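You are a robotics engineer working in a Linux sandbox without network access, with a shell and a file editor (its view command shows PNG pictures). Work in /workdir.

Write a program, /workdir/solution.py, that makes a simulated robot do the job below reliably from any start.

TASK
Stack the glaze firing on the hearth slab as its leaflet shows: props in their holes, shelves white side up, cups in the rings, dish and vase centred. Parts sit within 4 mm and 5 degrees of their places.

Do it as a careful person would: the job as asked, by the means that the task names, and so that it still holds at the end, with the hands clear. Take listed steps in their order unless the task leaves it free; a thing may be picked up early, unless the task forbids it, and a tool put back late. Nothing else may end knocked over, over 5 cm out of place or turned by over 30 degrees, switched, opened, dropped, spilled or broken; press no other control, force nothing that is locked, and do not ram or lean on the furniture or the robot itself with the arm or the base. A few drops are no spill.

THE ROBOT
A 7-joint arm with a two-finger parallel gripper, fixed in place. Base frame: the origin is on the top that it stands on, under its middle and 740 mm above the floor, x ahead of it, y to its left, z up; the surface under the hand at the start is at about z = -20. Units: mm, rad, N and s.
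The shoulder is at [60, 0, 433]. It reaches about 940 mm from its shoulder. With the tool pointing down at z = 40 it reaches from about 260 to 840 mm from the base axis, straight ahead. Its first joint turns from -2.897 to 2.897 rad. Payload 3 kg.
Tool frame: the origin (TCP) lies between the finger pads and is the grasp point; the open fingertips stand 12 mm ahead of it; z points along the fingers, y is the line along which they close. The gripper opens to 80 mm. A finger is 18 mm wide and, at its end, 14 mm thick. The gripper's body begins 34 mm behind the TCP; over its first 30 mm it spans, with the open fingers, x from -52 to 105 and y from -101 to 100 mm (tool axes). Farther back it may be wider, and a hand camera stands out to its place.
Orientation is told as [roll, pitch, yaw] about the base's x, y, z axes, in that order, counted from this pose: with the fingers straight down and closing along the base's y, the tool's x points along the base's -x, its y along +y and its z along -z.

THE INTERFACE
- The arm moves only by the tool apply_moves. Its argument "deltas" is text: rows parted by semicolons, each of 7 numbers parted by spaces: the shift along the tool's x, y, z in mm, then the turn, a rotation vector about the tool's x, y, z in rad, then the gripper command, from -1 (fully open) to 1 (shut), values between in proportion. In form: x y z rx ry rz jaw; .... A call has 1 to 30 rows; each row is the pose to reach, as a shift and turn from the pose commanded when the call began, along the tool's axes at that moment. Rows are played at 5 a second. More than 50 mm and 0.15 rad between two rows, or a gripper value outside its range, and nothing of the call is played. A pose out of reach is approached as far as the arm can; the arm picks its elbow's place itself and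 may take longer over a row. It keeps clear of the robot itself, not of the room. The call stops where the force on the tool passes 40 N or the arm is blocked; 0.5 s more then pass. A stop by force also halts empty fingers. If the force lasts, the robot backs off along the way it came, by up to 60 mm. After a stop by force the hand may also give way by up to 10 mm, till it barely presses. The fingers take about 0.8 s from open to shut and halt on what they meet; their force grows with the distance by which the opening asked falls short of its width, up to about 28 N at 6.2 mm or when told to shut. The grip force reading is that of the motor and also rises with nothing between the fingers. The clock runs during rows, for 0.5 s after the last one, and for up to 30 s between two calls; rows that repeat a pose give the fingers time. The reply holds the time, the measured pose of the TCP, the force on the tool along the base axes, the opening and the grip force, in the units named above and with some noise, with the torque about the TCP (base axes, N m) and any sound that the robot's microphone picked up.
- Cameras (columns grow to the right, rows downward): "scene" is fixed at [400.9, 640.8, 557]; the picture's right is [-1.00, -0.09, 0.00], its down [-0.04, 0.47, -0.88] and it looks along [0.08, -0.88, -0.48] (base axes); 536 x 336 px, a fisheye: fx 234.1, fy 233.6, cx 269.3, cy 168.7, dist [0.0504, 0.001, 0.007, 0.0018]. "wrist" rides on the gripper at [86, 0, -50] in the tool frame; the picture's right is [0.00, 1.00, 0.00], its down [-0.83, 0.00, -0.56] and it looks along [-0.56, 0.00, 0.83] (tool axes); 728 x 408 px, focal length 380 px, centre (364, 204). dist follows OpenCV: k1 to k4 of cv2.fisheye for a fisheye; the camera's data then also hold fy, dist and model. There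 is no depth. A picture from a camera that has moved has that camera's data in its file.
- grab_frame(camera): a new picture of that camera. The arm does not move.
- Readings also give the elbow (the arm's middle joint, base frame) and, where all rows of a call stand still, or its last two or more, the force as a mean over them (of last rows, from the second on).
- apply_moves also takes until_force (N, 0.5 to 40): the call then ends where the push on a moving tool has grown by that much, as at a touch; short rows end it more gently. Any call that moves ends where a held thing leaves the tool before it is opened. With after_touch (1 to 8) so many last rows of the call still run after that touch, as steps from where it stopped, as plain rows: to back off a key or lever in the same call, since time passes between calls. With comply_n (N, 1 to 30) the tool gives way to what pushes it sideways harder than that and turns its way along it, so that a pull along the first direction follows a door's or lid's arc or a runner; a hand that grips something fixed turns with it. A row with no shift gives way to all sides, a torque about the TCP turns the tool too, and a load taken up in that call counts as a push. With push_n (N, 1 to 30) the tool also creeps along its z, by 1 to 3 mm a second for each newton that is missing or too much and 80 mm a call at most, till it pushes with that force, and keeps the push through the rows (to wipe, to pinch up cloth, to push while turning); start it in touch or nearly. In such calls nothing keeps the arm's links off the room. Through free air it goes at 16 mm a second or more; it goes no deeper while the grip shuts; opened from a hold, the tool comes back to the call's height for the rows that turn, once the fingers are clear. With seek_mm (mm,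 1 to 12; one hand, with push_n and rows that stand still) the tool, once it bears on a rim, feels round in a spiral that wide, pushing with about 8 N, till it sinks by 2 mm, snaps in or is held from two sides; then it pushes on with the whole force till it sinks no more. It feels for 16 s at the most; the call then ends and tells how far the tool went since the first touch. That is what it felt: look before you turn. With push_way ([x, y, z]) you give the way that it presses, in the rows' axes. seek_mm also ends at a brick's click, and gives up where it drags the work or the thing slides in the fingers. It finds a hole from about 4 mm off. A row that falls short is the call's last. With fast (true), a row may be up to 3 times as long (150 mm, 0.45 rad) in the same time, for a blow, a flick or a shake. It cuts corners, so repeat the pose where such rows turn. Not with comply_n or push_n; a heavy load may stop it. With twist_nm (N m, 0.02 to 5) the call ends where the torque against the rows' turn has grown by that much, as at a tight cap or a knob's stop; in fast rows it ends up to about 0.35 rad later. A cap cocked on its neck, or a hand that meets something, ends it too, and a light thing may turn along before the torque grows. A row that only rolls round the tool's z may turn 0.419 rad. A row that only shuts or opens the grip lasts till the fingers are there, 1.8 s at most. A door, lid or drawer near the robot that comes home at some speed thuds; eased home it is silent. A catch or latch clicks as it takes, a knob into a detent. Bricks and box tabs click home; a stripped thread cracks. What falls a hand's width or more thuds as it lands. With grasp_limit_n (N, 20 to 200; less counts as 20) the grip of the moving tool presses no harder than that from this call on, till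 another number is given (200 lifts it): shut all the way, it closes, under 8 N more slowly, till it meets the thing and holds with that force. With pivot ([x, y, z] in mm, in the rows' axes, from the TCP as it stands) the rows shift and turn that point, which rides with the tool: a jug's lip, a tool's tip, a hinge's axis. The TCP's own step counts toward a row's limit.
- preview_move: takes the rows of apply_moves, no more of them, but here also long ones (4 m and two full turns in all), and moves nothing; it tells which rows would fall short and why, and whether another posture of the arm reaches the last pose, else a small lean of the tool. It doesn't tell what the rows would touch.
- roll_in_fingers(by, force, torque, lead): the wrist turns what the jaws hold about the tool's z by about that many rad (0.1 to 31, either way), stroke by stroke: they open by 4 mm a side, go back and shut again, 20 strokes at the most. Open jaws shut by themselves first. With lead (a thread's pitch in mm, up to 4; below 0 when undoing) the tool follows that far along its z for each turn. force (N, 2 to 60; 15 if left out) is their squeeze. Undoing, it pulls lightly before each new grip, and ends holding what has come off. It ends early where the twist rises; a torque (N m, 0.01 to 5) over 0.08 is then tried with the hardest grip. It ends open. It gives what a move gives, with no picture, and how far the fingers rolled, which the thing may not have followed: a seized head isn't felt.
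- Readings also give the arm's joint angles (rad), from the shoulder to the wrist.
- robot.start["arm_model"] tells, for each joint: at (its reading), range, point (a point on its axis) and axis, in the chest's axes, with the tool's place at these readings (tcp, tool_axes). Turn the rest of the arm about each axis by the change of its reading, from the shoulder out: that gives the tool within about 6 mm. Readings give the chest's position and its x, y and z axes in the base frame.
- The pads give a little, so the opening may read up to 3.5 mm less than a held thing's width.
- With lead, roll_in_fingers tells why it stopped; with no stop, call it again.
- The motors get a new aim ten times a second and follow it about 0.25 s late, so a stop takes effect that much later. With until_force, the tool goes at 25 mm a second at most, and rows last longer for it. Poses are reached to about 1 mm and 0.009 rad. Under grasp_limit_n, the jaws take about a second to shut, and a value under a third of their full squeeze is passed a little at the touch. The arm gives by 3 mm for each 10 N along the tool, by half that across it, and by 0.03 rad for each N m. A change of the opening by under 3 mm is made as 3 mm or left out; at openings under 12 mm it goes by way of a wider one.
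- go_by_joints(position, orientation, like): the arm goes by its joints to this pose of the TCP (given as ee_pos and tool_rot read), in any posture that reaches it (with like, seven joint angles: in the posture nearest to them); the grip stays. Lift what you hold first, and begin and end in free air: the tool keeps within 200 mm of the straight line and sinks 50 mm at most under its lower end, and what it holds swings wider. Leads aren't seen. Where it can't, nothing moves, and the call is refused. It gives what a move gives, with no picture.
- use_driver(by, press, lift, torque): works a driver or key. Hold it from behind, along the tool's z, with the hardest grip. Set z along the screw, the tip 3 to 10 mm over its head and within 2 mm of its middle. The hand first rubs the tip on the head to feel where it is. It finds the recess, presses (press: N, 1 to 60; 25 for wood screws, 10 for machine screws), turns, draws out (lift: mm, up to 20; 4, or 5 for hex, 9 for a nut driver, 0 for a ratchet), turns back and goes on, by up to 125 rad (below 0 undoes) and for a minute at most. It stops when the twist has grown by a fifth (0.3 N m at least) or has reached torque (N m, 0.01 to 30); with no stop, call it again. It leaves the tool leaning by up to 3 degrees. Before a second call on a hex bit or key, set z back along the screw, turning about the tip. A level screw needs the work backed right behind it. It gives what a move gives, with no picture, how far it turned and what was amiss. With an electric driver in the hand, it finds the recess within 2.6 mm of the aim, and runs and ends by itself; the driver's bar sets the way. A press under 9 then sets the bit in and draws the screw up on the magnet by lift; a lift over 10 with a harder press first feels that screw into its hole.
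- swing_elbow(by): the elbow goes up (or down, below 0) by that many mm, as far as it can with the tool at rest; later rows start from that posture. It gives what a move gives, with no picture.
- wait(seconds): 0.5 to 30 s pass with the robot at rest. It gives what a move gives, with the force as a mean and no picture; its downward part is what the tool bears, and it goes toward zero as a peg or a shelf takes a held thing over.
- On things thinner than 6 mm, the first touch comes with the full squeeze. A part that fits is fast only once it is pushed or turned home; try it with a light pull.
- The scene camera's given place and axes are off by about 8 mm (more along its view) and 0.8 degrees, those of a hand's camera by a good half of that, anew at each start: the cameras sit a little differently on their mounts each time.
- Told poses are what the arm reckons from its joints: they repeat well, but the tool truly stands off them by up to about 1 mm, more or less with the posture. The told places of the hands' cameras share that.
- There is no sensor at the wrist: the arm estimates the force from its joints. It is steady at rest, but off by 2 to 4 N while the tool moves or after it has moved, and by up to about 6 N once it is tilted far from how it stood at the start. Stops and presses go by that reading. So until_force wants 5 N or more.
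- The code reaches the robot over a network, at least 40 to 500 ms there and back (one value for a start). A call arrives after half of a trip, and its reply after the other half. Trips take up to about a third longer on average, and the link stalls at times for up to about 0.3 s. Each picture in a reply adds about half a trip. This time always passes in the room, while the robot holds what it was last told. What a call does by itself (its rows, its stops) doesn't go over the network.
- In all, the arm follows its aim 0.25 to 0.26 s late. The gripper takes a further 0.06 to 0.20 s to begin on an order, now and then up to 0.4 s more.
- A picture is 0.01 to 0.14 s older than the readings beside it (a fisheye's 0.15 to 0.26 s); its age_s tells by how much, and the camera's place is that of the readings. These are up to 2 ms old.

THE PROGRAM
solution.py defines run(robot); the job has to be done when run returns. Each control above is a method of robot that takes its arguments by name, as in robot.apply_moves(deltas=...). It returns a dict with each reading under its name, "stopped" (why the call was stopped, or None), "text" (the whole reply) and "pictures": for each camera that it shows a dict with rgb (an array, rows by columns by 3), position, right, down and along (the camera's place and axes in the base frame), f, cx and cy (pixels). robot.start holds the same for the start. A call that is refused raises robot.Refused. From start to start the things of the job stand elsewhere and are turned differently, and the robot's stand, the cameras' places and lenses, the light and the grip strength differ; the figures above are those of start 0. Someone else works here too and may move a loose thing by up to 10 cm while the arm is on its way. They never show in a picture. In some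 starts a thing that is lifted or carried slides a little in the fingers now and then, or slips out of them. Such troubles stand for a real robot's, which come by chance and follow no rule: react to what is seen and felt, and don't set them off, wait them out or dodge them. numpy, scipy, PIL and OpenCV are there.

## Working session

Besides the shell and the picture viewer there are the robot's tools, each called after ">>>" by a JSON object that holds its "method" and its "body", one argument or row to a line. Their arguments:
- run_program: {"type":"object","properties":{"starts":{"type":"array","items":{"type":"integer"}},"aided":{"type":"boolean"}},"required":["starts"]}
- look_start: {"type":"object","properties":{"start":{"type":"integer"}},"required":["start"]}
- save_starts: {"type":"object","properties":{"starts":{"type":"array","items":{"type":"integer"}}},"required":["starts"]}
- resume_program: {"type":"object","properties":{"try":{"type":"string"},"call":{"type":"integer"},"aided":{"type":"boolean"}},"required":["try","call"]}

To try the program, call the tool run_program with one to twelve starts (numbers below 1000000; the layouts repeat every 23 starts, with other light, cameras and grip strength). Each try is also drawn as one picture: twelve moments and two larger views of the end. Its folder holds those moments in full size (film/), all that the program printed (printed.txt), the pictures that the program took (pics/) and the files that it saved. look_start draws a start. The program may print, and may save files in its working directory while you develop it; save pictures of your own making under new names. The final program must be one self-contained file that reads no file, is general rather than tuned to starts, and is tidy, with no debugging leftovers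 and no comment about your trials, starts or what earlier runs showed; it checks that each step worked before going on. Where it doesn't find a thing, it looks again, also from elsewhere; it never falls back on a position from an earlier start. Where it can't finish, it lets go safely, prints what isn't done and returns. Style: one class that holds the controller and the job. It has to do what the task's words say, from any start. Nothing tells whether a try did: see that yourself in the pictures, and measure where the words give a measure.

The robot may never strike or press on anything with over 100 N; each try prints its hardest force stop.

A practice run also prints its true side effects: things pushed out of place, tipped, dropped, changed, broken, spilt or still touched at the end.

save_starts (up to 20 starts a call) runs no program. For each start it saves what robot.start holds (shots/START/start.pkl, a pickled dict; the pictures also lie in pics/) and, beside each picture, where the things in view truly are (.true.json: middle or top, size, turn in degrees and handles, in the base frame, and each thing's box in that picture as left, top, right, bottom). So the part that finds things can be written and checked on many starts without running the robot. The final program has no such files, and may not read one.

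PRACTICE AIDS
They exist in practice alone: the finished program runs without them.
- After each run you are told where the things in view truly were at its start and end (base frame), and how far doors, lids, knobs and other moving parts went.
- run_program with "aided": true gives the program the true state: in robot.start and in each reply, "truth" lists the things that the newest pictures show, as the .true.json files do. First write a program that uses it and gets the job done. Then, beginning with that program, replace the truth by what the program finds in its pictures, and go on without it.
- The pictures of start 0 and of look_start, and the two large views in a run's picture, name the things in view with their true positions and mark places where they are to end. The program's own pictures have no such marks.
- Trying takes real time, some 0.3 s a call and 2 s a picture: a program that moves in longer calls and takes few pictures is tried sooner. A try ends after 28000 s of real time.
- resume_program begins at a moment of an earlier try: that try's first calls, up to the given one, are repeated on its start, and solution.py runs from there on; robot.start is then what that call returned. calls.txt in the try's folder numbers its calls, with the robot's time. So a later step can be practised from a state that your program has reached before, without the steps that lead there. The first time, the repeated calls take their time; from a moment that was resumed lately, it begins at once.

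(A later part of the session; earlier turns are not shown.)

```bash
cd /workdir; ls; cat mk.sh; wc -l src/*; nproc; free -g
```

```text
mk.sh
pics
runs
shots
solution.py
src
src_v1
src_v2
src_v3
start0
tmp
#!/bin/sh
cd /workdir; cat src/p0_head.py src/p1_geom.py src/p2_vision.py src/p2b_find.py src/p3_plan.py src/p4_ctrl.py ${@:-src/p5_run.py} > solution.py; python3 -c "import solution"
   22 src/p0_head.py
  301 src/p1_geom.py
  261 src/p2_vision.py
  336 src/p2b_find.py
  336 src/p3_plan.py
  522 src/p4_ctrl.py
    2 src/p5_run.py
 1780 total
2
               total        used        free      shared  buff/cache   available
Mem:               3           0           3           0           0           3
Swap:              0           0           0
```

```bash
cd /workdir; cat src/p0_head.py src/p1_geom.py
```

```text
"""Stacks a glaze firing on the hearth slab, in the order that its leaflet shows.

The hand camera is calibrated on the slab's rings and holes, and the parts are found by
fitting their outlines to several pictures. Every grasp and set-down is planned against a
model of the arm and the bench, and is looked at again before the job goes on.

Units are mm and rad. A pose is a position and a matrix whose columns are its axes. The
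board's frame has x along the board towards the shelf racks and y towards the leaflet.
"""
import contextlib
import functools
import itertools
from types import SimpleNamespace as Record

import cv2
import numpy as np
from scipy import ndimage
from scipy.spatial.transform import Rotation

UP = np.array([0.0, 0.0, 1.0])
DEG = np.pi / 180

# ---------------------------------------------------------------- geometry


def norm(v):
    return np.sqrt(np.einsum("...i,...i", v, v))


def unit(v):
    return v / np.maximum(norm(v), 1e-9)[..., None]


def rot(axis, angle):
    """Rotation matrices about the x, y or z axis (0, 1, 2)."""
    c, s = np.cos(angle), np.sin(angle)
    i, j = (axis + 1) % 3, (axis + 2) % 3
    R = np.zeros(np.shape(angle) + (3, 3))
    R[..., axis, axis] = 1
    R[..., i, i], R[..., j, j], R[..., j, i], R[..., i, j] = c, c, s, -s
    return R


def turn(vector):
    return Rotation.from_rotvec(vector).as_matrix()


def turn_of(R):
    return Rotation.from_matrix(R).as_rotvec()


def frame_along(axis):
    """Axes whose z is the given direction and whose x is level."""
    z = unit(np.asarray(axis, float))
    x = unit(np.cross(UP, z)) if abs(z[2]) < 0.99999 else np.array([1.0, 0, 0])
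    x = unit(x - z * (x @ z))
    return np.column_stack([x, np.cross(z, x), z])


def heading(angle):
    return np.stack([np.cos(angle), np.sin(angle), np.zeros(np.shape(angle))], -1)


def tilt_of(axis):
    return np.arccos(np.clip(axis[..., 2], -1, 1))


def body(kind, pos, R, **more):
    return Record(kind=kind, pos=np.array(pos, float), R=np.array(R, float), **more)


def to_world(frame, points):
    return np.asarray(points, float) @ frame.R.T + frame.pos


def to_local(frame, points):
    return (np.asarray(points, float) - frame.pos) @ frame.R


def carried(frame, thing):
    """A thing given in a frame's axes, in the axes that this frame is given in."""
    return body(thing.kind, to_world(frame, thing.pos), frame.R @ thing.R)


def relative(frame, thing):
    return body(thing.kind, to_local(frame, thing.pos), frame.R.T @ thing.R)


def shifted(pose, by):
    return body(pose.kind, pose.pos + by, pose.R)


def backed(tool, by):
    return shifted(tool, -by * tool.R[..., 2])


def inverse(pose, kind):
    return body(kind, -pose.pos @ pose.R, pose.R.T)


# ---------------------------------------------------------------- the kit and its bench

TABLE_Z, BOARD_Z, HOLDER_Z, SLAB_Z = -20.0, -8.0, -2.0, 17.0
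SLAB_CORNERS = np.array([(100, 105, 0), (-100, 105, 0), (-100, -95, 0), (100, -95, 0)], float)
PEG, BARE_FOOT = 4.0, 9.0
HOLE_RADIUS, RING_RADIUS = 7.0, 22.1
SHELF_FLAT, COAT_FLAT, SHELF_HALF, SHELF_HOLE = 79.7, 76.5, 5.13, 6.3
HOLES = 64.0 * heading(np.radians([90, 210, 330]))
RINGS = 46.0 * heading(np.radians([30, 150, 270]))
RACK_X, RACK_YS, RACK_TILT = 285.0, (48.0, 133.0), 80 * DEG


def prop_profile(length):
    return [(0, 0), (3.5, 0), (6, PEG), (13.5, PEG), (13.5, length - PEG), (6, length - PEG),
            (3.5, length), (0, length)]


def centred(profile):
    profile = np.array(profile, float)
    return profile - [0, profile[:, 1].max() / 2]


# The round parts as (radius, height) from the middle of the foot over the rim, about their middle.
PROFILES = {
    "tall": centred(prop_profile(78)),
    "short": centred(prop_profile(53)),
    "cup": centred([(0, 0), (15.5, 0), (19.4, BARE_FOOT), (21.2, 13.3), (22.4, 39.4), (21.2, 41), (18.7, 41),
                    (17.5, 39.4), (17, 30)]),
    "dish": centred([(0, 0), (18.3, 0), (27.0, 12), (28.7, 29.4), (25.5, 30), (24.1, 29.2), (23, 20)]),
    "vase": centred([(0, 0), (18.2, 0), (27.1, 18.5), (26.5, 40.7), (15.3, 65.5), (17.4, 81.3), (14, 82),
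                     (12.4, 81.3), (11.5, 72)]),
}
RIMS = {"tall": (3, 4), "short": (3, 4), "cup": (1, 2, 7), "dish": (5,), "vase": (7,)}
PROPS = ("tall", "short")
HALF = {kind: profile[:, 1].max() for kind, profile in PROFILES.items()}
COUNTS = {"tall": 3, "short": 3, "cup": 3, "dish": 1, "vase": 1, "shelf": 2}


def radius_at(kind, height):
    """The outer radius of a round part at a height along its axis."""
    profile = PROFILES[kind]
    wall = profile[1:np.argmax(profile[:, 1]) + 1]
    return np.interp(height, wall[:, 1] + 1e-6 * np.arange(len(wall)), wall[:, 0])


def block(frame, low, high, name="furniture"):
    low, high = np.array(low, float), np.array(high, float)
    return body("block", to_world(frame, (low + high) / 2), frame.R, half=(high - low) / 2, name=name)


def furniture(board, slab):
    """The slab and all that stands fixed on and beside the bench, as blocks."""
    leaflet = body("frame", to_world(board, [0, 186, TABLE_Z]), board.R @ rot(0, -30 * DEG))
    return [
        block(board, [-456, -252, -200], [1200, 420, TABLE_Z], "table"),
        block(board, [-400, -160, -60], [400, 160, BOARD_Z], "board"),
        block(board, [165, -150, -60], [375, -30, HOLDER_Z], "holder"),
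        block(slab, SLAB_CORNERS[2] - 80 * UP, SLAB_CORNERS[0], "slab"),
        *[block(board, [RACK_X - 50, y - 33, -60], [RACK_X + 50, y + 6, 22], "rack") for y in RACK_YS],
        block(leaflet, [-435, 0, 0], [435, 30, 308], "leaflet"),
        block(board, [498, -190, -60], [700, 0, 8], "boxes"),
        block(board, [500, 45, -60], [700, 180, 58], "feeder"),
        block(board, [520, 180, -60], [1200, 420, 130], "twine"),
        block(board, [-1500, -300, -200], [-520, 1200, 400], "workbench"),
    ]


def distance(thing, points):
    """The signed distance from points to a block, a shelf or a round part."""
    p = to_local(thing, points)
    if thing.kind == "block":
        d = np.abs(p) - thing.half
        return norm(np.maximum(d, 0)) + np.minimum(np.maximum(np.maximum(d[..., 0], d[..., 1]), d[..., 2]), 0)
    x, y, z = np.abs(p[..., 0]), np.abs(p[..., 1]), p[..., 2]
    if thing.kind == "shelf":
        out, over = np.maximum(x, 0.5 * x + 0.866 * y) - SHELF_FLAT, np.abs(z) - SHELF_HALF
    elif thing.kind in PROPS:
        peg = np.hypot(np.maximum(np.hypot(x, y) - 4, 0), np.maximum(np.abs(z) - HALF[thing.kind], 0))
        out, over = np.hypot(x, y) - 13.5, np.abs(z) - HALF[thing.kind] + PEG
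        return np.minimum(peg, np.hypot(np.maximum(out, 0), np.maximum(over, 0))
                          + np.minimum(np.maximum(out, over), 0))
    else:
        out, over = np.hypot(x, y) - radius_at(thing.kind, z), np.abs(z) - HALF[thing.kind]
    return np.hypot(np.maximum(out, 0), np.maximum(over, 0)) + np.minimum(np.maximum(out, over), 0)


def skin(thing):
    """Points that cover a part's surface."""
    if thing.kind == "shelf":
        corners = SHELF_FLAT / 0.866 * heading((30 + 60 * np.arange(7)) * DEG)
        rim = np.concatenate([np.linspace(a, b, 7)[:-1] for a, b in zip(corners, corners[1:])])
        local = np.concatenate([rim + SHELF_HALF * UP, rim - SHELF_HALF * UP, rim[::2] * 0.65, rim[::6] * 0.3])
    else:
        half = HALF[thing.kind] - (PEG if thing.kind in PROPS else 0)
        circle = heading(np.arange(12) * 30 * DEG)
        heights = np.linspace(0.01 - half, half - 0.01, int(half / 8) + 2)
        local = np.concatenate([circle * radius_at(thing.kind, h) + h * UP for h in heights]
                               + [np.outer([-1, 1], UP) * HALF[thing.kind]])
    return to_world(thing, local)


# ---------------------------------------------------------------- the arm

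SHOULDER = np.array([60.0, 0.0, 433.0])
UPPER_ARM, FOREARM, WRIST = np.array([[82.5, 0, 316], [-82.5, 0, 384], [-88, 0, 207]])
JOINT_LOW = np.array([-2.0, -1.2, -2.8, 0.16, -2.8, -0.52, -3.58])
JOINT_HIGH = np.array([2.8, 1.67, 2.8, 2.9, 2.8, 3.05, 2.02])
STRETCHED = 0.56
TOOL_DOWN = np.diag([-1.0, 1.0, -1.0])
CAMERA_AT = np.array([86.0, 0.0, -50.0])
CAMERA_AXES = rot(1, -34.25 * DEG) @ rot(2, 90 * DEG)


def balls(xs, ys, zs, radius):
    return [(x, y, z, radius) for x in xs for y in ys for z in zs]


# Balls (x, y, z, radius) that cover the links, each in its own frame, and the hand in the tool's.
LINK_BALLS = [np.array(link, float) for link in (
    balls([0], [0, 55], [0], 57) + [(-40, 25, -50, 58), (-82, 0, -100, 58), (-82, 0, -190, 60)],
    [(0, -55, 0, 57), (-40, -25, 45, 58), (-82, 0, 100, 58)],
    [(0, 0, -220, 58), (0, 25, -180, 52), (0, 70, -130, 40), (0, 85, -70, 42), (0, 75, 0, 57)],
    [(0, 0, 0, 54), (-45, 0, 0, 52), (-88, 0, -35, 52), (-88, 0, 10, 50)])]
HAND_BALLS = np.array(
    balls([-9, 9], np.linspace(-91, 91, 14), [-44], 10) + balls([-12, 12], np.linspace(-87, 87, 10), [-60], 14)
    + balls([-13, 13], np.linspace(-86, 86, 8), [-79], 16) + balls([0], [55, 75, 94], [-99], 12)
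    + [(0, 0, -108, 36), (0, 0, -138, 48)] + balls([-24, 24], [-52, -78], [-123], 23)
    + balls([-40], [-7, 7], [-55, -76], 15) + [(95, 0, -63, 21), (70, 0, -78, 10), (48, 0, -88, 10)], float)
FINGER_BALLS = np.array([(x, y, z, 3) for x in (-6.5, 0, 6.5) for y, z in (
    (3, 9), (11, 9), (3, -2), (13, 1), (16, -6), (20, -14), (23, -22), (23, -31), (5, -14))], float)


def chain(q):
    """The frames (origin, axes) of the upper arm, forearm, forearm's end, wrist and tool."""
    R3 = rot(2, q[..., 0]) @ rot(1, q[..., 1]) @ rot(2, q[..., 2])
    R4 = R3 @ rot(1, q[..., 3])
    R5 = R4 @ rot(2, q[..., 4])
    R6 = R5 @ rot(1, q[..., 5])
    elbow = SHOULDER + R3 @ UPPER_ARM
    wrist = elbow + R4 @ FOREARM
    return (elbow, R3), (elbow, R4), (wrist, R5), (wrist, R6), (wrist + R6 @ WRIST, R6 @ rot(2, q[..., 6]))


def tool_at(q):
    return body("tool", *chain(q)[-1])


def postures(tool):
    """The arm's postures that give a pose of the tool, one for each of many angles of the last joint."""
    q7 = np.linspace(JOINT_LOW[6], JOINT_HIGH[6], 140)
    R6 = tool.R @ rot(2, -q7)
    span = tool.pos - R6 @ WRIST - SHOULDER
    upper, fore = norm(UPPER_ARM), norm(FOREARM)
    bend = (norm(span) ** 2 - upper ** 2 - fore ** 2) / (2 * upper * fore)
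    q4 = np.arccos(np.clip(bend, -1, 1)) + np.arctan2(82.5, 316) + np.arctan2(82.5, 384)
    in4, in6 = rot(1, -q4) @ UPPER_ARM + FOREARM, np.einsum("nji,nj->ni", R6, span)
    sine = -in6[:, 1] / in4[:, 0]
    ok = (np.abs(bend) < 1) & (np.abs(sine) < 1)
    q7, R6, q4, in4, in6, sine = (a[ok] for a in (q7, R6, q4, in4, in6, sine))
    found = []
    for q5 in (np.arcsin(sine), np.pi - np.arcsin(sine)):
        q6 = np.arctan2(in4[:, 0] * np.cos(q5), in4[:, 2]) - np.arctan2(in6[:, 0], in6[:, 2])
        R3 = R6 @ rot(1, -q6) @ rot(2, -q5) @ rot(1, -q4)
        q1, q3 = np.arctan2(R3[:, 1, 2], R3[:, 0, 2]), np.arctan2(R3[:, 2, 1], -R3[:, 2, 0])
        q2 = tilt_of(R3[:, :, 2])
        found += [np.c_[q1, q2, q3, q4, q5, q6, q7], np.c_[q1 + np.pi, -q2, q3 + np.pi, q4, q5, q6, q7]]
    middle = (JOINT_LOW + JOINT_HIGH) / 2
    q = (np.vstack(found) - middle + np.pi) % (2 * np.pi) - np.pi + middle
    return q[within_limits(q) & (np.abs(q[:, 2]) < 1.9)]


def within_limits(q):
    return ((q > JOINT_LOW) & (q < JOINT_HIGH)).all(-1)


def follow(q, tool):
    """The posture that the least joint motion from q gives for a nearby pose, or None."""
    for _ in range(25):
        (elbow, R3), (_, R4), (wrist, R5), _, (tcp, R) = chain(q)
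        miss = np.r_[tool.pos - tcp, 200 * turn_of(tool.R @ R.T)]
        if norm(miss) < 0.05:
            return q if within_limits(q) else None
        axes = np.array([UP, heading(q[0] + np.pi / 2), R3[:, 2], R3[:, 1], R4[:, 2], R5[:, 1], R[:, 2]])
        pivots = np.array([SHOULDER, SHOULDER, SHOULDER, elbow, wrist, wrist, tcp])
        J = np.hstack([np.cross(axes, tcp - pivots), 200 * axes]).T
        step = J.T @ np.linalg.solve(J @ J.T + 4 * np.eye(6), miss)
        q = q + step * min(1, 0.15 / np.abs(step).max())
    return None


def hand_balls(opening, load=None):
    """The balls of the hand and its fingers, with the surface of a load given in the tool's axes."""
    finger = FINGER_BALLS + [0, opening / 2, 0, 0]
    parts = [HAND_BALLS, finger, finger * [1, -1, 1, 1]]
    if load is not None:
        parts.append(np.pad(skin(load), ((0, 0), (0, 1))))
    return np.vstack(parts)


def gap(pos, R, cover, obstacles):
    """For each of many poses, how far its balls keep from the obstacles (60 mm at the most)."""
    points = pos[..., None, :] + cover[:, :3] @ np.swapaxes(R, -1, -2)
    shape = points.shape[:-2]
    points = points.reshape(-1, len(cover), 3)
    middles = points.mean(1)
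    extent = (norm(cover[:, :3] - cover[:, :3].mean(0)) + cover[:, 3]).max()
    least = np.full(len(points), 60.0)
    for thing in obstacles:
        near = distance(thing, middles) - extent < least
        if near.any():
            least[near] = np.minimum(least[near], (distance(thing, points[near]) - cover[:, 3]).min(1))
    return least.reshape(shape)


def arm_gap(q, obstacles):
    return np.min([gap(o, R, cover, obstacles) for (o, R), cover in zip(chain(q), LINK_BALLS)], 0)


def told_tool(picture):
    """The tool's pose that goes with a hand camera's told place."""
    R = Rotation.from_matrix(np.column_stack([picture["right"], picture["down"], picture["along"]])).as_matrix()
    R = R @ CAMERA_AXES.T
    return body("tool", picture["position"] - R @ CAMERA_AT, R)
```

```bash
cd /workdir; cat src/p2_vision.py
```

```text
# ---------------------------------------------------------------- seeing

STEP, LINE, RIM = 0, 1, 2


def camera_of(view, mount):
    """A picture's camera, with the mount's error: a shift, a turn and a change of focal length."""
    return body("camera", to_world(view.tool, CAMERA_AT + mount[:3]), view.tool.R @ CAMERA_AXES @ turn(mount[3:6]),
                f=view.f + mount[6], centre=view.centre)


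def project(camera, points):
    p = to_local(camera, points)
    return np.where(p[..., 2:] > 15, p[..., :2] / np.maximum(p[..., 2:], 15) * camera.f + camera.centre, -1e4)


def in_frame(camera, pixels, border=2):
    return (np.abs(pixels - camera.centre) < camera.centre - border).all(-1)


def sample(image, pixels):
    pixels = pixels.astype(np.float32)
    return cv2.remap(image, pixels[..., 0], pixels[..., 1], cv2.INTER_LINEAR, borderMode=cv2.BORDER_REPLICATE)


def fingers(view):
    """The fingers as they stood in a picture, as blocks."""
    half = view.width / 2
    return [block(view.tool, [-x, min(a, b), low], [x, max(a, b), high], "finger")
            for x, thick, low, high in ((10, 16, -8, 13), (11, 22, -20, 3), (12, 28, -40, -10))
            for a, b in ((half - 1.5, half + thick), (1.5 - half, -half - thick))]


def prisms(thing):
    """A thing as convex pieces: pairs of parallel faces, given by normals, middles and half gaps."""
    if thing.kind == "block":
        return [(np.eye(3), np.zeros(3), thing.half)]
    if thing.kind == "shelf":
        return [(np.vstack([heading(np.arange(3) * 60 * DEG), UP]), np.zeros(4), np.r_[[SHELF_FLAT] * 3, SHELF_HALF])]
    half = HALF[thing.kind]
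    pieces = {"tall": [(4 - half, half - 4, 13.5), (-half, half, 5)], "cup": [(-half, half, 22)],
              "short": [(4 - half, half - 4, 13.5), (-half, half, 5)], "dish": [(-half, half, 28.5)],
              "vase": [(-half, 12, 27), (12, half, 18)]}[thing.kind]
    normals = np.vstack([heading(np.arange(4) * 45 * DEG), UP])
    return [(normals, np.r_[np.zeros(4), (low + high) / 2], np.r_[[radius] * 4, (high - low) / 2])
            for low, high, radius in pieces]


def first_hit(origin, rays, things, grow=0.0):
    """How many lengths each ray goes before it meets one of the things, and which that is (-1: none)."""
    lengths, which = np.full(rays.shape[:-1], np.inf), np.full(rays.shape[:-1], -1)
    for index, thing in enumerate(things):
        more = grow if thing.kind != "block" or thing.name == "finger" else 0
        for normals, middles, halves in prisms(thing):
            slope = np.moveaxis(rays @ (thing.R @ normals.T), -1, 0) + 1e-9
            shape = (-1,) + (1,) * (rays.ndim - 1)
            centre = (middles - normals @ to_local(thing, origin)).reshape(shape) / slope
            spread = (halves + more).reshape(shape) / np.abs(slope)
            enter, leave = (centre - spread).max(0), (centre + spread).min(0)
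            hit = (enter < leave) & (enter > 0) & (enter < lengths)
            lengths[hit], which[hit] = enter[hit], index
    return lengths, which


def in_sight(view, camera, points, others, grow=1.5):
    rays = points - camera.pos
    lengths, _ = first_hit(camera.pos, rays, others + fingers(view), grow)
    return in_frame(camera, project(camera, points)) & (lengths > 1 - 1.5 / norm(rays))


def circle(centre, radius, count):
    """Points on a level circle and its directions there."""
    angles = np.arange(count) * 2 * np.pi / count
    return centre + radius * heading(angles), heading(angles + np.pi / 2)


def segment(a, b, count):
    return a + np.linspace(0.06, 0.94, count)[:, None] * (b - a), np.tile(unit(b - a), (count, 1))


def slab_marks():
    return ([(*circle(centre, RING_RADIUS, 28), LINE) for centre in RINGS]
            + [(*circle(centre, HOLE_RADIUS, 14), STEP) for centre in HOLES]
            + [(*segment(a, b, 14), STEP) for a, b in zip(SLAB_CORNERS, np.roll(SLAB_CORNERS, 1, 0))])


def shelf_marks(eye):
    """A shelf's contour, coat and holes as seen from a point; from close by its edge, also its creases."""
    marks, top, close = [], SHELF_HALF * UP, norm(eye) < 170 and abs(eye[2]) < 12
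    for angle in np.arange(6) * 60 * DEG:
        a, b = heading(angle + np.array([-30, 30]) * DEG) / 0.866
        faces_eye, next_faces_eye = heading(angle + np.array([0, 60]) * DEG) @ eye > SHELF_FLAT
        for face in (top, -top):
            if faces_eye if close else faces_eye != ((eye - face) @ face > 0):
                marks.append((*segment(SHELF_FLAT * a + face, SHELF_FLAT * b + face, 70 if close else 18), STEP))
        if eye[2] > SHELF_HALF and not close:
            marks.append((*segment(COAT_FLAT * a + top, COAT_FLAT * b + top, 12), STEP))
        if faces_eye != next_faces_eye or (close and faces_eye):
            marks.append((*segment(SHELF_FLAT * b - 0.7 * top, SHELF_FLAT * b + 0.7 * top, 20 if close else 4), STEP))
    if abs(eye[2]) > 0.25 * norm(eye):
        marks += [(*circle(hole + np.sign(eye[2]) * top, SHELF_HOLE, 12), STEP) for hole in HOLES]
    return marks


@functools.lru_cache(None)
def section(kind):
    """A round part's cross-section, less a thin skin, at four cells a mm."""
    half = np.vstack([PROFILES[kind], [0, PROFILES[kind][-1, 1]]])
    corners = (np.vstack([half, half[::-1] * [-1, 1]]) + 50) * 4
    return cv2.erode(cv2.fillPoly(np.zeros((400, 400), np.uint8), [corners.round().astype(np.int32)], 1), np.ones((3, 3)))


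def inside(kind, points):
    cells = np.clip((np.stack([points[..., 2], norm(points[..., :2])]) + 50) * 4 + 0.5, 0, 399).astype(int)
    return section(kind)[cells[0], cells[1]] > 0


def round_marks(kind, eye):
    """The contour of a round part as seen from a point, and its rims."""
    profile, bearing, away = PROFILES[kind], np.arctan2(eye[1], eye[0]), max(np.hypot(*eye[:2]), 1e-3)
    normals = unit(np.diff(profile, axis=0))[:, ::-1] * [1, -1]
    swing = normals[:, 0] * away
    bias = normals[:, 1] * (eye[2] - profile[:-1, 1]) - normals[:, 0] * profile[:-1, 0]
    marks = []
    for j in np.flatnonzero(np.abs(bias) < np.abs(swing)):
        count = int(norm(profile[j + 1] - profile[j]) / 3.2)
        for angle in bearing + np.array([1, -1]) * np.arccos(-bias[j] / swing[j]):
            marks.append(segment(*(profile[j:j + 2, :1] * heading(angle) + profile[j:j + 2, 1:] * UP), count))
    for j in range(1, len(profile) - 1):
        points, directions = circle(profile[j, 1] * UP, profile[j, 0], int(profile[j, 0] * 2.2))
        front = np.cos(np.arctan2(points[:, 1], points[:, 0]) - bearing)[:, None] * swing[j - 1:j + 1] > -bias[j - 1:j + 1]
        keep = front.any(1) if j in RIMS[kind] else front[:, 0] != front[:, 1]
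        marks.append((points[keep], directions[keep]))
    points, directions = (np.vstack(column) for column in zip(*marks))
    steps = unit(eye - points)[:, None] * np.arange(1.5, 80, 1.5)[:, None]
    shown = ~inside(kind, points[:, None] + steps).any(1)
    inner = inside(kind, points[:, None] - steps).any(1)
    return [(points[shown & ~inner], directions[shown & ~inner], STEP), (points[shown & inner], directions[shown & inner], RIM)]


def outline(thing, camera):
    """The edges that a camera should see of a thing: points and directions in its axes, and their types."""
    eye = to_local(thing, camera.pos)
    marks = {"slab": slab_marks, "shelf": lambda: shelf_marks(eye)}.get(thing.kind, lambda: round_marks(thing.kind, eye))()
    points, directions, types = zip(*marks)
    return np.vstack(points), np.vstack(directions), np.repeat(types, [len(p) for p in points])


def find_edges(view, camera, thing, others, reach):
    """Looks across a thing's expected edges, so many mm to both sides, for the edges in a picture."""
    points, directions, types = outline(thing, camera)
    world = to_world(thing, points)
    seen = in_sight(view, camera, world, others)
    if seen.sum() < 6:
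        return None
    points, world, types = points[seen], world[seen], types[seen]
    pixels = project(camera, world)
    along = unit(project(camera, world + 0.1 * directions[seen] @ thing.R.T) - pixels)
    across = along[:, ::-1] * [1, -1]
    scale = camera.f / np.median(to_local(camera, world)[:, 2])
    span = max(reach * scale, 2.0)
    offsets = np.arange(-np.ceil(span) - 2, np.ceil(span) + 2.1, 0.5)
    line = pixels[:, None] + offsets[:, None] * across[:, None]
    tone, light = (np.mean([sample(image, line + side * along[:, None]) for side in (-1.3, 0, 1.3)], 0)
                   for image in (view.tone, view.light))
    grey, lines = tone[..., 0], (types == LINE)[:, None]
    dip = 0.6 * np.minimum(grey[:, :-8], grey[:, 8:]) + 0.2 * (grey[:, :-8] + grey[:, 8:]) - grey[:, 4:-4]
    response, true_response = (np.where(lines, dip, norm(p[:, 6:-2] - p[:, 2:-6])) for p in (tone, light))
    offsets, rows = offsets[4:-4], np.arange(len(points))
    peaks = (response[:, 1:-1] >= response[:, :-2]) & (response[:, 1:-1] > response[:, 2:])
    merit = peaks * np.sqrt(np.maximum(response[:, 1:-1], 0)) * np.exp(-0.7 * (offsets[1:-1] / span) ** 2)
    best = merit.argmax(1) + 1
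    weight = np.clip(response[rows, best] / view.grain - 2.5, 0, 2.5) / 2.5 * (merit.max(1) > 0)
    about = np.clip(best[:, None] + np.arange(-2, 3), 1, len(offsets) - 2)
    best = about[rows, true_response[rows[:, None], about].argmax(1)]
    before, peak, after = (true_response[rows, best + k] for k in (-1, 0, 1))
    offset = offsets[best] + 0.25 * np.clip((after - before) / np.maximum(2 * peak - before - after, 1e-6), -1, 1)
    return Record(view=view, points=points, across=across, pixels=pixels + offset[:, None] * across, scale=scale,
                  weight=weight)


def fit(thing, views, mount, others, slack, reaches, frame=None, mount_slack=None):
    """Moves a thing, and the camera's mount if it is given slack, till its edges lie on those seen.

    `slack` tells how far it may shift along and turn about each axis of `frame` (the base's axes through its
    middle, if none is given). The result holds the thing, the mount, how many edge points were in sight and
    the share of them that was met.
    """
    frame = frame or body("frame", thing.pos, np.eye(3))
    local = relative(frame, thing)
    slack = np.array(slack if mount_slack is None else [*slack, *mount_slack], float)

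    def apply(x):
        x = x * slack
        moved = carried(frame, carried(body("change", x[:3], turn(x[3:6])), local))
        return moved, mount if mount_slack is None else mount + x[6:]

    def misses(x, found):
        moved, mounted = apply(x)
        return np.concatenate([((project(camera_of(e.view, mounted), to_world(moved, e.points)) - e.pixels)
                                * e.across).sum(1) for e in found])

    x, met, found = np.zeros(len(slack)), np.zeros(0), []
    for reach in reaches:
        moved, mounted = apply(x)
        found = [find_edges(view, camera_of(view, mounted), moved, others, reach) for view in views]
        found = [edges for edges in found if edges]
        if not found:
            break
        weight = np.concatenate([edges.weight for edges in found])
        scale = np.concatenate([np.full(len(edges.points), edges.scale) for edges in found])
        miss = misses(x, found)
        J = np.array([misses(x + 1e-3 * e, found) - miss for e in np.eye(len(x))]).T / 1e-3
        change = np.zeros(len(x))
        for soft in (0.6, 0.4, 0.25, 0.2, 0.2):
            width = np.maximum(soft * reach * scale, 0.6)
            w = weight / (1 + ((miss + J @ change) / width) ** 2) ** 2 / (1 + width ** 2)
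            change = -np.linalg.solve(J.T @ (J * w[:, None]) + np.eye(len(x)), J.T @ (w * miss) + x)
        x += change
        met = weight * (np.abs(miss + J @ change) < np.maximum(min(0.6, 0.5 * reach) * scale, 1.0))
    moved, mounted = apply(x)
    return Record(thing=moved, mount=mounted, count=len(met), share=met.mean() if len(met) else 0.0, edges=found,
                  met=met)


def develop(view):
    """Adds a picture's tones, in which edges are found, their grain, and its light, in which a blur leaves them true."""
    view.light = cv2.GaussianBlur((view.rgb.astype(np.float32) / 64) ** 2.2, (0, 0), 0.6)
    rgb = np.sqrt(cv2.GaussianBlur(view.rgb.astype(np.float32), (0, 0), 0.6) + 4)
    view.tone = rgb @ np.array([[1 / 3, 1 / 3, 1 / 3], [0.9, 0, -0.9], [-0.45, 0.9, -0.45]], np.float32).T
    view.grain = max(np.percentile(norm(view.tone[::3, 2:] - view.tone[::3, :-2]), 35), 0.03)
    return view


def spot_slab(view, mount):
    """The slab's pose as its rings and holes show in one picture, or None."""
    camera, pitch = camera_of(view, mount), 2.0
    grey = view.tone[..., 0] ** 2
    dark = np.minimum(1 - grey / cv2.morphologyEx(grey, cv2.MORPH_CLOSE, np.ones((25, 25))), 0.25)
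    ticks = np.arange(-300, 301) * pitch
    middle = camera.pos + 200 * camera.R[:, 2]
    plane = np.stack(np.broadcast_arrays(middle[0] + ticks, middle[1] + ticks[:, None], SLAB_Z), -1)
    plan = sample(cv2.GaussianBlur(dark, (0, 0), 1), project(camera, plane)) * in_sight(view, camera, plane, [], 5)
    plan = cv2.GaussianBlur(plan, (0, 0), 0.8) + 0.01 * np.random.default_rng(0).random(plan.shape, np.float32)
    patch = plane[262:339, 262:339] - plane[300, 300]
    best = (0.4, None, None)
    for yaw in np.arange(0, 120, 4) * DEG:
        p = (patch @ rot(2, yaw))[..., None, :]
        marks = (0.6 * np.exp(-((norm(p - RINGS) - RING_RADIUS) / 3.5) ** 2) + (norm(p - HOLES) < 7.5)).sum(-1)
        _, score, _, (column, row) = cv2.minMaxLoc(cv2.matchTemplate(plan, marks.astype(np.float32), cv2.TM_CCOEFF_NORMED))
        best = max(best, (score, plane[row + 38, column + 38], yaw), key=lambda entry: entry[0])
    if best[1] is None:
        return None
    fits = [fit(body("slab", best[1], rot(2, best[2] + third * 120 * DEG)), [view], mount, [],
                (10, 10, 15, 0.02, 0.02, 0.1), (5, 3, 2, 1.5)) for third in range(3)]
    found = max(fits, key=lambda f: f.met.sum())
    if found.share < 0.5 or found.count < 90:
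        return None
    yaw = np.arctan2(found.thing.R[1, 0], found.thing.R[0, 0])
    return body("slab", [*found.thing.pos[:2], SLAB_Z], rot(2, yaw))
```

```bash
cd /workdir; cat src/p2b_find.py
```

```text
# ---------------------------------------------------------------- finding the parts

# Mixtures for the parts' shades, less the slab's: a weight, then three means and three spreads.
SHADES = {
    "vase": [(0.8, 0.04, -0.13, -0.3, 0.08, 0.025, 0.25), (0.2, 0.23, -0.08, -0.75, 0.1, 0.05, 0.4)],
    "dish": [(0.5, -0.05, 0.14, -0.8, 0.06, 0.025, 0.3), (0.5, 0.0, 0.08, -0.45, 0.1, 0.035, 0.3)],
    "cup": [(0.35, -0.58, -0.03, -1.2, 0.08, 0.02, 0.3), (0.25, -0.43, -0.04, -0.2, 0.07, 0.015, 0.25),
            (0.4, -0.2, -0.04, -0.5, 0.16, 0.025, 0.35)],
    "prop": [(0.3, -0.08, -0.04, -0.75, 0.06, 0.016, 0.3), (0.7, -0.22, -0.056, -0.33, 0.04, 0.014, 0.25)],
}
SURFACES = {"slab": (0, 0, 0), "board": (0.27, 0.031, -0.275), "holder": (0.567, -0.004, -0.66)}
FAMILIES = {"vase": ("vase",), "dish": ("dish",), "cup": ("cup",), "prop": PROPS}
SHADE_BINS = np.array([0.035, 0.014, 0.2])


def shades(view):
    """Red over blue, green over both, and lightness, as logarithms, at half a picture's size."""
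    rgb = cv2.GaussianBlur(view.rgb.astype(np.float32), (0, 0), 0.8)
    logs = np.log(cv2.resize(rgb, None, fx=0.5, fy=0.5, interpolation=cv2.INTER_AREA) + 2)
    return logs @ np.array([[1, 0, -1], [-0.5, 1, -0.5], [1 / 3, 1 / 3, 1 / 3]], np.float32).T


def expectation(view, mount, things, grow=0.0):
    """The halved camera of a picture, and for each of its pixels the depth and index of the thing there."""
    camera = camera_of(view, mount)
    camera.f, camera.centre = camera.f / 2, (camera.centre - 0.5) / 2
    rows, columns = np.indices(np.array(view.rgb.shape[:2]) // 2)
    rays = np.dstack([columns - camera.centre[0], rows - camera.centre[1], np.full(rows.shape, camera.f)]) / camera.f
    depth, which = first_hit(camera.pos, (rays @ camera.R.T).astype(np.float32), things + fingers(view), grow)
    return camera, np.minimum(depth, 3000).astype(np.float32), which


def slab_shade(views, mount, blocks):
    """The slab's shade in this light, as told by the lightest surface that is not overexposed."""
    names = np.array([thing.name for thing in blocks] + [""] * 7)
    shown = np.array([names[expectation(view, mount, blocks)[2]] for view in views])
    clipped = np.array([view.rgb[::2, ::2].max(2) > 250 for view in views])
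    name = next((name for name in SURFACES if clipped[shown == name].mean() < 0.15), "holder")
    return np.median(np.array([shades(view) for view in views])[shown == name], 0) - SURFACES[name]


def evidence(view, mount, things, reference):
    """For each pixel, how much more it is like a part of each family than like what lies behind (-1 to 1)."""
    camera, depth, which = expectation(view, mount, things, 2.0)
    shade = shades(view) - reference
    cells = tuple(np.clip(shade / SHADE_BINS + [32, 24, 15], 0, [63, 47, 19]).astype(int).transpose(2, 0, 1))
    usual = np.full(which.shape, 0.3)
    for index in np.unique(which):
        region = which == index
        counts = np.zeros((64, 48, 20))
        np.add.at(counts, tuple(cell[region] for cell in cells), 1 / (region.sum() + 300) / SHADE_BINS.prod())
        about = ndimage.maximum_filter(region, 3)
        usual[about] = np.maximum(usual, ndimage.gaussian_filter(counts, 0.6)[cells])[about]
    maps = {}
    for family, mixture in SHADES.items():
        like = sum(weight * np.exp(-0.5 * norm((shade - rest[:3]) / rest[3:]) ** 2) / np.prod(rest[3:]) / 15.7
                   for weight, *rest in mixture)
        maps[family] = np.clip(np.log(like / usual + 1e-9) / 1.5 + 0.3, -1, 1).astype(np.float32)
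    return Record(view=view, camera=camera, depth=depth, maps=maps)


def votes(sight, image, points):
    """An image's values where points show in it; 0 for those that are hidden."""
    local = to_local(sight.camera, points)
    pixels = local[..., :2] / np.maximum(local[..., 2:], 15) * sight.camera.f + sight.camera.centre
    shown = in_frame(sight.camera, pixels, 0) & (local[..., 2] > 15)
    return sample(image, pixels) * (shown & (local[..., 2] < sample(sight.depth, pixels) + 3))


@functools.lru_cache(None)
def facets(kind):
    """Points on a round part's outside, their normals scaled by the area they stand for, and which are coloured."""
    half = HALF[kind] - PEG * (kind in PROPS)
    heights = np.linspace(-half, half, int(half / 5) + 2)
    radii = radius_at(kind, heights * 0.999)
    profile = np.vstack([(0, -half), np.c_[radii, heights], (radii[-1] * 0.6, half), (0, half)])
    middles, sides = (profile[1:] + profile[:-1]) / 2, np.diff(profile, axis=0)
    out = heading((np.arange(10) + np.arange(len(middles))[:, None] * 0.38) * 36 * DEG)
    points = (middles[:, None, :1] * out + middles[:, None, 1:] * UP).reshape(-1, 3)
    normals = (sides[:, None, 1:] * out - sides[:, None, :1] * UP) * middles[:, None, :1] * np.pi / 5
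    return points, normals.reshape(-1, 3), (points[:, 2] > BARE_FOOT - half) | (kind in PROPS)


def backing(kind, pos, axes, sights, solids):
    """For many poses of a part, the evidence within its silhouettes (mm2), less a price for sinking into things."""
    x = unit(np.cross([0.01, 0.02, 1.0], axes))
    R = np.stack([x, np.cross(axes, x), axes], 1)
    points, normals, coloured = facets(kind)
    points, normals, total = points @ R + pos[:, None], normals @ R, 0
    for sight in sights:
        area = np.maximum(normals @ unit(sight.camera.pos - pos)[..., None], 0)[..., 0]
        vote = votes(sight, sight.maps["prop" if kind in PROPS else kind], points)
        total = total + (vote * area) @ np.where(coloured, 1, 0.1)
    sunk = np.min([distance(solid, points[:, ::3]).min(1) for solid in solids], 0)
    return total - 60 * len(sights) * np.maximum(-1 - sunk, 0)


def search_poses(kind, seed, sights, solids):
    """The best backed poses about a point: one that stands upright, and free ones that differ in their axes."""
    ticks = np.arange(-21, 22, 3.0)
    pos = seed + np.stack(np.broadcast_arrays(ticks, ticks[:, None], 0), -1).reshape(-1, 3)
    pos[:, 2] = ground(pos, solids) + HALF[kind]
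    scores = backing(kind, pos, np.tile(UP, (len(pos), 1)), sights, solids)
    standing = body(kind, pos[scores.argmax()], np.eye(3), score=1.15 * scores.max())

    random, around = np.random.default_rng(0), heading(np.arange(12) * 30 * DEG)
    axes = np.vstack([UP, -UP, unit(around[::2] + UP), around[:6 if kind in PROPS else 12]])
    pos = np.tile(seed, (len(axes), 1))
    for spread, draws, kept in ((10, 30, 20), (7, 16, 20), (5, 16, 8), (4, 24, 6), (3, 24, 4), (2, 24, 4), (1.2, 24, 4)):
        noise = random.normal(0, spread, (len(pos), draws, 7)) * np.linspace(0, 1, draws)[:, None] ** 0.5
        pos = (pos[:, None] + 0.7 * noise[..., :3] + noise[..., 6:] * axes[:, None] * HALF[kind] / 25).reshape(-1, 3)
        axes = unit(axes[:, None] + noise[..., 3:6] * min(1 / 35, 0.15 / spread)).reshape(-1, 3)
        scores = backing(kind, pos, axes, sights, solids)
        leaders = scores.reshape(-1, draws).argmax(1) + np.arange(0, len(pos), draws)
        leaders = leaders[np.argsort(-scores[leaders])]
        alike = axes[leaders] @ axes[leaders].T
        alike = np.abs(alike) if kind in PROPS else alike
        leaders = leaders[~np.tril(alike > (0.95 if spread < 6 else 2), -1).any(1)][:kept]
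        pos, axes, scores = pos[leaders], axes[leaders], scores[leaders]
    return [standing] + [body(kind, p, frame_along(axis), score=score) for p, axis, score in zip(pos, axes, scores)]


def ground(points, solids):
    """The height of the highest level top under each point."""
    height = np.full(points.shape[:-1], TABLE_Z)
    for solid in solids:
        if solid.kind in ("block", "shelf") and solid.R[2, 2] > 0.99:
            top = solid.pos[2] + (SHELF_HALF if solid.kind == "shelf" else solid.half[2])
            under = (distance(solid, points * [1, 1, 0] + (top - 1) * UP) < 0) & (top < points[..., 2] + 15)
            height = np.where(under, np.maximum(height, top), height)
    return height


def upright(part, solids):
    """A part that nearly stands upright on one of the solids, set exactly so; else the part as it is."""
    axis = part.R[:, 2] * (np.sign(part.R[2, 2]) if part.kind in PROPS else 1)
    above = part.pos[2] - ground(part.pos, solids) - HALF[part.kind]
    for sunk in (0, PEG)[:1 + (part.kind in PROPS)]:
        if tilt_of(axis) < 5 * DEG and abs(above + sunk) < (2 if part.kind in PROPS else 4):
            return body(part.kind, part.pos - (above + sunk) * UP, np.eye(3))
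    return part


def pin_down(rough, views, mount, others):
    """Fits a round part to its edges from a rough pose, free to shift and to tilt."""
    result = Record(thing=rough)
    for reaches in ((6, 4, 3), (3, 2, 1.5)):
        result = fit(result.thing, views, mount, others, (5, 5, 5, 0.12, 0.12, 0.001), reaches, result.thing)
        if result.share < 0.3:
            break
    return result


def variants(part, kinds):
    """Poses that a middling fit may have been mistaken for: a prop of the other length, and shaken ones."""
    for kind, end in itertools.product(set(kinds) - {part.kind}, (1, -1)):
        yield body(kind, part.pos + end * (HALF[kind] - HALF[part.kind]) * part.R[:, 2], part.R)
    for shake in np.random.default_rng(0).normal(0, 3, (4, 6)):
        yield body(part.kind, part.pos + shake[:3], turn(shake[3:] / 25) @ part.R)


def best_fit(guesses, views, mount, others, *kinds):
    """The best fit from rough poses and then from its variants; it stops at one that meets nearly all its edges."""
    def improve(result, poses):
        for rough in poses:
            if result.share < 0.8:
                result = max(result, pin_down(rough, views, mount, others), key=lambda entry: entry.share)
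        return result

    result = improve(Record(share=-1, count=0), guesses)
    return improve(result, variants(result.thing, kinds)) if result.share > 0.35 else result


def measured(result, solids):
    """The part of a fit, marked as sure where several pictures agree on it well."""
    part = result.thing if result.thing.kind == "shelf" else upright(result.thing, solids)
    return body(part.kind, part.pos, part.R, share=result.share,
                sure=len(result.edges) > 1 and result.count > 120 and result.share > 0.7)


def doubted(part):
    return body(part.kind, part.pos, part.R, sure=False)


def close_to(thing, views):
    return [view for view in views if norm(to_world(view.tool, CAMERA_AT) - thing.pos) < 480]


def search_places(board, things):
    """A grid of the points at which a loose part may be."""
    xs, ys = np.arange(-470, 520, 7.0), np.arange(-250, 180, 7.0)
    plan = to_world(board, np.stack(np.broadcast_arrays(xs, ys[:, None], 200.0), -1))
    floor = plan * [1, 1, 0] + ground(plan, things)[..., None] * UP
    return (floor[:, :, None] + np.arange(12, 64, 10)[:, None] * UP).reshape(len(ys), -1, 3)


def find_parts(views, mount, scenery, reference, places, wanted):
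    """Looks about the given points for so many parts of each kind, and gives those that it finds."""
    sights = [evidence(view, mount, scenery, reference) for view in views]
    found = []
    for family, kinds in FAMILIES.items():
        open_places, failures = np.ones(places.shape[:2], bool), 0
        while failures < 4 and any(sum(part.kind == kind and part.share > 0.75 for part in found) < wanted.get(kind, 0)
                                   for kind in kinds):
            blur = 3 if family == "prop" else 5
            tally = open_places * sum(votes(sight, cv2.GaussianBlur(sight.maps[family], (0, 0), blur), places)
                                      for sight in sights)
            if tally.max() < 0.3:
                break
            peak = places.reshape(-1, 3)[tally.argmax()]
            weights = np.maximum(tally - 0.6 * tally.max(), 0) * (norm(places - peak) < 32)
            seed = np.tensordot(weights, places) / weights.sum()
            open_places &= norm(places - peak) > 18
            near = [sight for sight in sights if in_frame(sight.camera, project(sight.camera, seed), -20)]
            solids = [thing for thing in scenery + found if distance(thing, seed) < 90]
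            guesses = sorted((pose for kind in kinds for pose in search_poses(kind, seed, near, solids)),
                             key=lambda pose: -pose.score)
            guesses = [pose for pose in guesses[:5] if pose.score > max(0.5 * guesses[0].score, 400)]
            result = best_fit(guesses, [sight.view for sight in near], mount, scenery + found, *kinds)
            if result.share < 0.55 or result.count < 60 or any(distance(part, result.thing.pos) < 5 for part in found):
                failures += 1
                continue
            part = measured(result, solids)
            found.append(part)
            for sight in near:
                covered = expectation(sight.view, mount, [part], 2.0)[2] == 0
                for image in sight.maps.values():
                    image[covered] = np.minimum(image[covered], 0) * 0.3
    found.sort(key=lambda part: -part.share)
    return [part for kind, count in wanted.items() for part in [p for p in found if p.kind == kind][:count]]


def racked_shelves(board):
    return [carried(board, body("shelf", [RACK_X, y, 71.3], rot(0, RACK_TILT) @ rot(2, -90 * DEG))) for y in RACK_YS]


def fit_shelf(guesses, views, mount, others):
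    fits = [fit(guess, views, mount, others, (4, 4, 4, 0.03, 0.03, 0.03), reaches, guess)
            for guess in guesses for reaches in ((3, 2, 1.5), (7, 4, 2.5, 1.5))]
    return max(fits, key=lambda result: result.share)


def refind_shelf(shelf, views, mount, others):
    """A shelf's fit about where it was last known, or else some way off within its plane."""
    result = fit_shelf([shelf], views, mount, others)
    for shift in np.vstack([np.zeros(3), *(far * heading(np.arange(6) * 60 * DEG) for far in (15, 35))]):
        if result.share < 0.7:
            guess = shifted(shelf, shelf.R @ shift)
            wide = fit(guess, views, mount, others, (15, 15, 2, 0.02, 0.02, 0.15), (25, 16, 10, 6, 4, 2.5, 1.5), guess)
            result = max(result, wide, key=lambda entry: entry.share)
    return result


def whiteness(shelf, views, mount, others, reference):
    """How much whiter a shelf's top face looks than the slab, and its other face browner; 0 if neither shows."""
    votes_cast = [0.0]
    for view, side in itertools.product(views, (1, -1)):
        camera = camera_of(view, mount)
        points = to_world(shelf, np.vstack([circle(side * SHELF_HALF * UP, r, 12)[0] for r in (25, 50)]))
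        seen = in_sight(view, camera, points, others)
        if side * unit(to_local(shelf, camera.pos))[2] > 0.2 and seen.sum() > 5:
            warmth = np.median(sample(shades(view), project(camera, points[None, seen]) / 2)[..., 0]) - reference[0]
            votes_cast.append(side * (0.08 - warmth))
    return np.mean(votes_cast)


def find_shelves(views, mount, scenery, reference, board, wanted):
    """Looks for shelves in the racks, either way round and anywhere along them."""
    found, racked = [], racked_shelves(board)
    for shelf in racked:
        if len(found) == wanted or any(t.kind == "shelf" and norm(t.pos - shelf.pos) < 40 for t in scenery):
            continue
        others = scenery + [other for other in racked if other is not shelf and wanted > 1]
        if whiteness(shelf, views, mount, others, reference) < 0:
            shelf = body("shelf", shelf.pos, shelf.R @ rot(0, np.pi))
        turns = [body("shelf", shelf.pos, shelf.R @ rot(2, angle)) for angle in (0, np.pi / 3)]
        for shifts in ([0], [10, -10, 20, -20, 30, -30, 40, -40]):
            result = fit_shelf([shifted(pose, shift * board.R[:, 0]) for pose in turns for shift in shifts],
                               views, mount, others)
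            if result.share > 0.65 and result.count > 100:
                found.append(measured(result, []))
                break
    return found


def fit_held(load, view, mount, others, downs):
    """A held round part's fit. It can only have slid along the pads, most likely one of the ways given, and turned."""
    def attempt(shift, angle=0.0, slack=(3, 0.5, 3, 0.003, 0.01, 0.003)):
        start = carried(view.tool, carried(body("change", shift, rot(1, angle)), relative(view.tool, load)))
        result = fit(start, [view], mount, others, slack, (3, 2, 1.2), body("frame", start.pos, view.tool.R))
        result.merit = (result.share - 0.5 * abs(angle) - 0.005 * norm(result.thing.pos - load.pos)) * (result.count >= 15)
        return result

    best = unmoved = attempt(np.zeros(3))
    if unmoved.share < 0.88:
        best = max((attempt(slide * unit(down * [1, 0, 1])) for down in downs for slide in (6, 10, 14)),
                   key=lambda result: result.merit)
    if max(best.share, unmoved.share) < 0.7:
        best = max((attempt([x, 0, z], angle, (3, 0.5, 3, 0.003, 0.06, 0.003)) for x in (0, 5, -5, 10, -10)
                    for z in (0, 5, -5, 10) for angle in (0, 0.15, -0.15)), key=lambda result: result.merit)
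    best = best if best.merit > unmoved.merit + 0.08 else unmoved
    moved = norm(best.thing.pos - load.pos) > 6 or pose_error(best.thing, load)[1] > 5 * DEG
    return best.thing if moved and best.merit > 0.72 else load


def fit_held_shelf(shelf, view, mount, others, down):
    """A held shelf's fit to its edge, whose width tells its distance. It slides the way that it hung, and turns."""
    down = unit(down * [1, 0, 1] + 0.2 * UP)
    pinch = carried(view.tool, body("frame", np.zeros(3), rot(1, np.arctan2(down[0], down[2]))))
    fits = [fit(carried(pinch, carried(body("change", slide * UP, rot(1, angle)), relative(pinch, shelf))), [view],
                mount, others, (2, 0.5, 8, 0.01, 0.1, 0.01), (4, 2.5, 1.5, 0.8, 0.4, 0.4), pinch)
            for slide in (0, 6, 12, 18) for angle in (0, 0.15, -0.15)]
    best = max(fits, key=lambda result: result.share - 0.012 * norm(result.thing.pos - shelf.pos))
    trusted = best.count > 40 and best.share > (0.9 if norm(best.thing.pos - shelf.pos) < 6 else 0.75)
    return best.thing if trusted else shelf


def pose_error(thing, goal):
    """How far a thing is from a pose, and the angle by which it is turned in a way that shows."""
    if thing.kind in ("shelf", "slab"):
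        angle = min(norm(turn_of(thing.R @ rot(2, k * 120 * DEG) @ goal.R.T)) for k in range(3))
    else:
        along = thing.R[:, 2] @ goal.R[:, 2]
        angle = np.arccos(np.clip(abs(along) if thing.kind in PROPS else along, -1, 1))
    return norm(thing.pos - goal.pos), angle


def in_place(part, goal):
    """Whether a part lies at a pose, well within the job's limits; a shelf that rides on a peg does not."""
    if part.kind != goal.kind:
        return False
    shift, angle = pose_error(part, goal)
    off = relative(goal, part)
    rides = part.kind == "shelf" and (abs(off.pos[2]) > 1.1 or tilt_of(off.R[:, 2]) > 1.1 * DEG)
    return shift < 3 and angle < 4 * DEG and not rides
```

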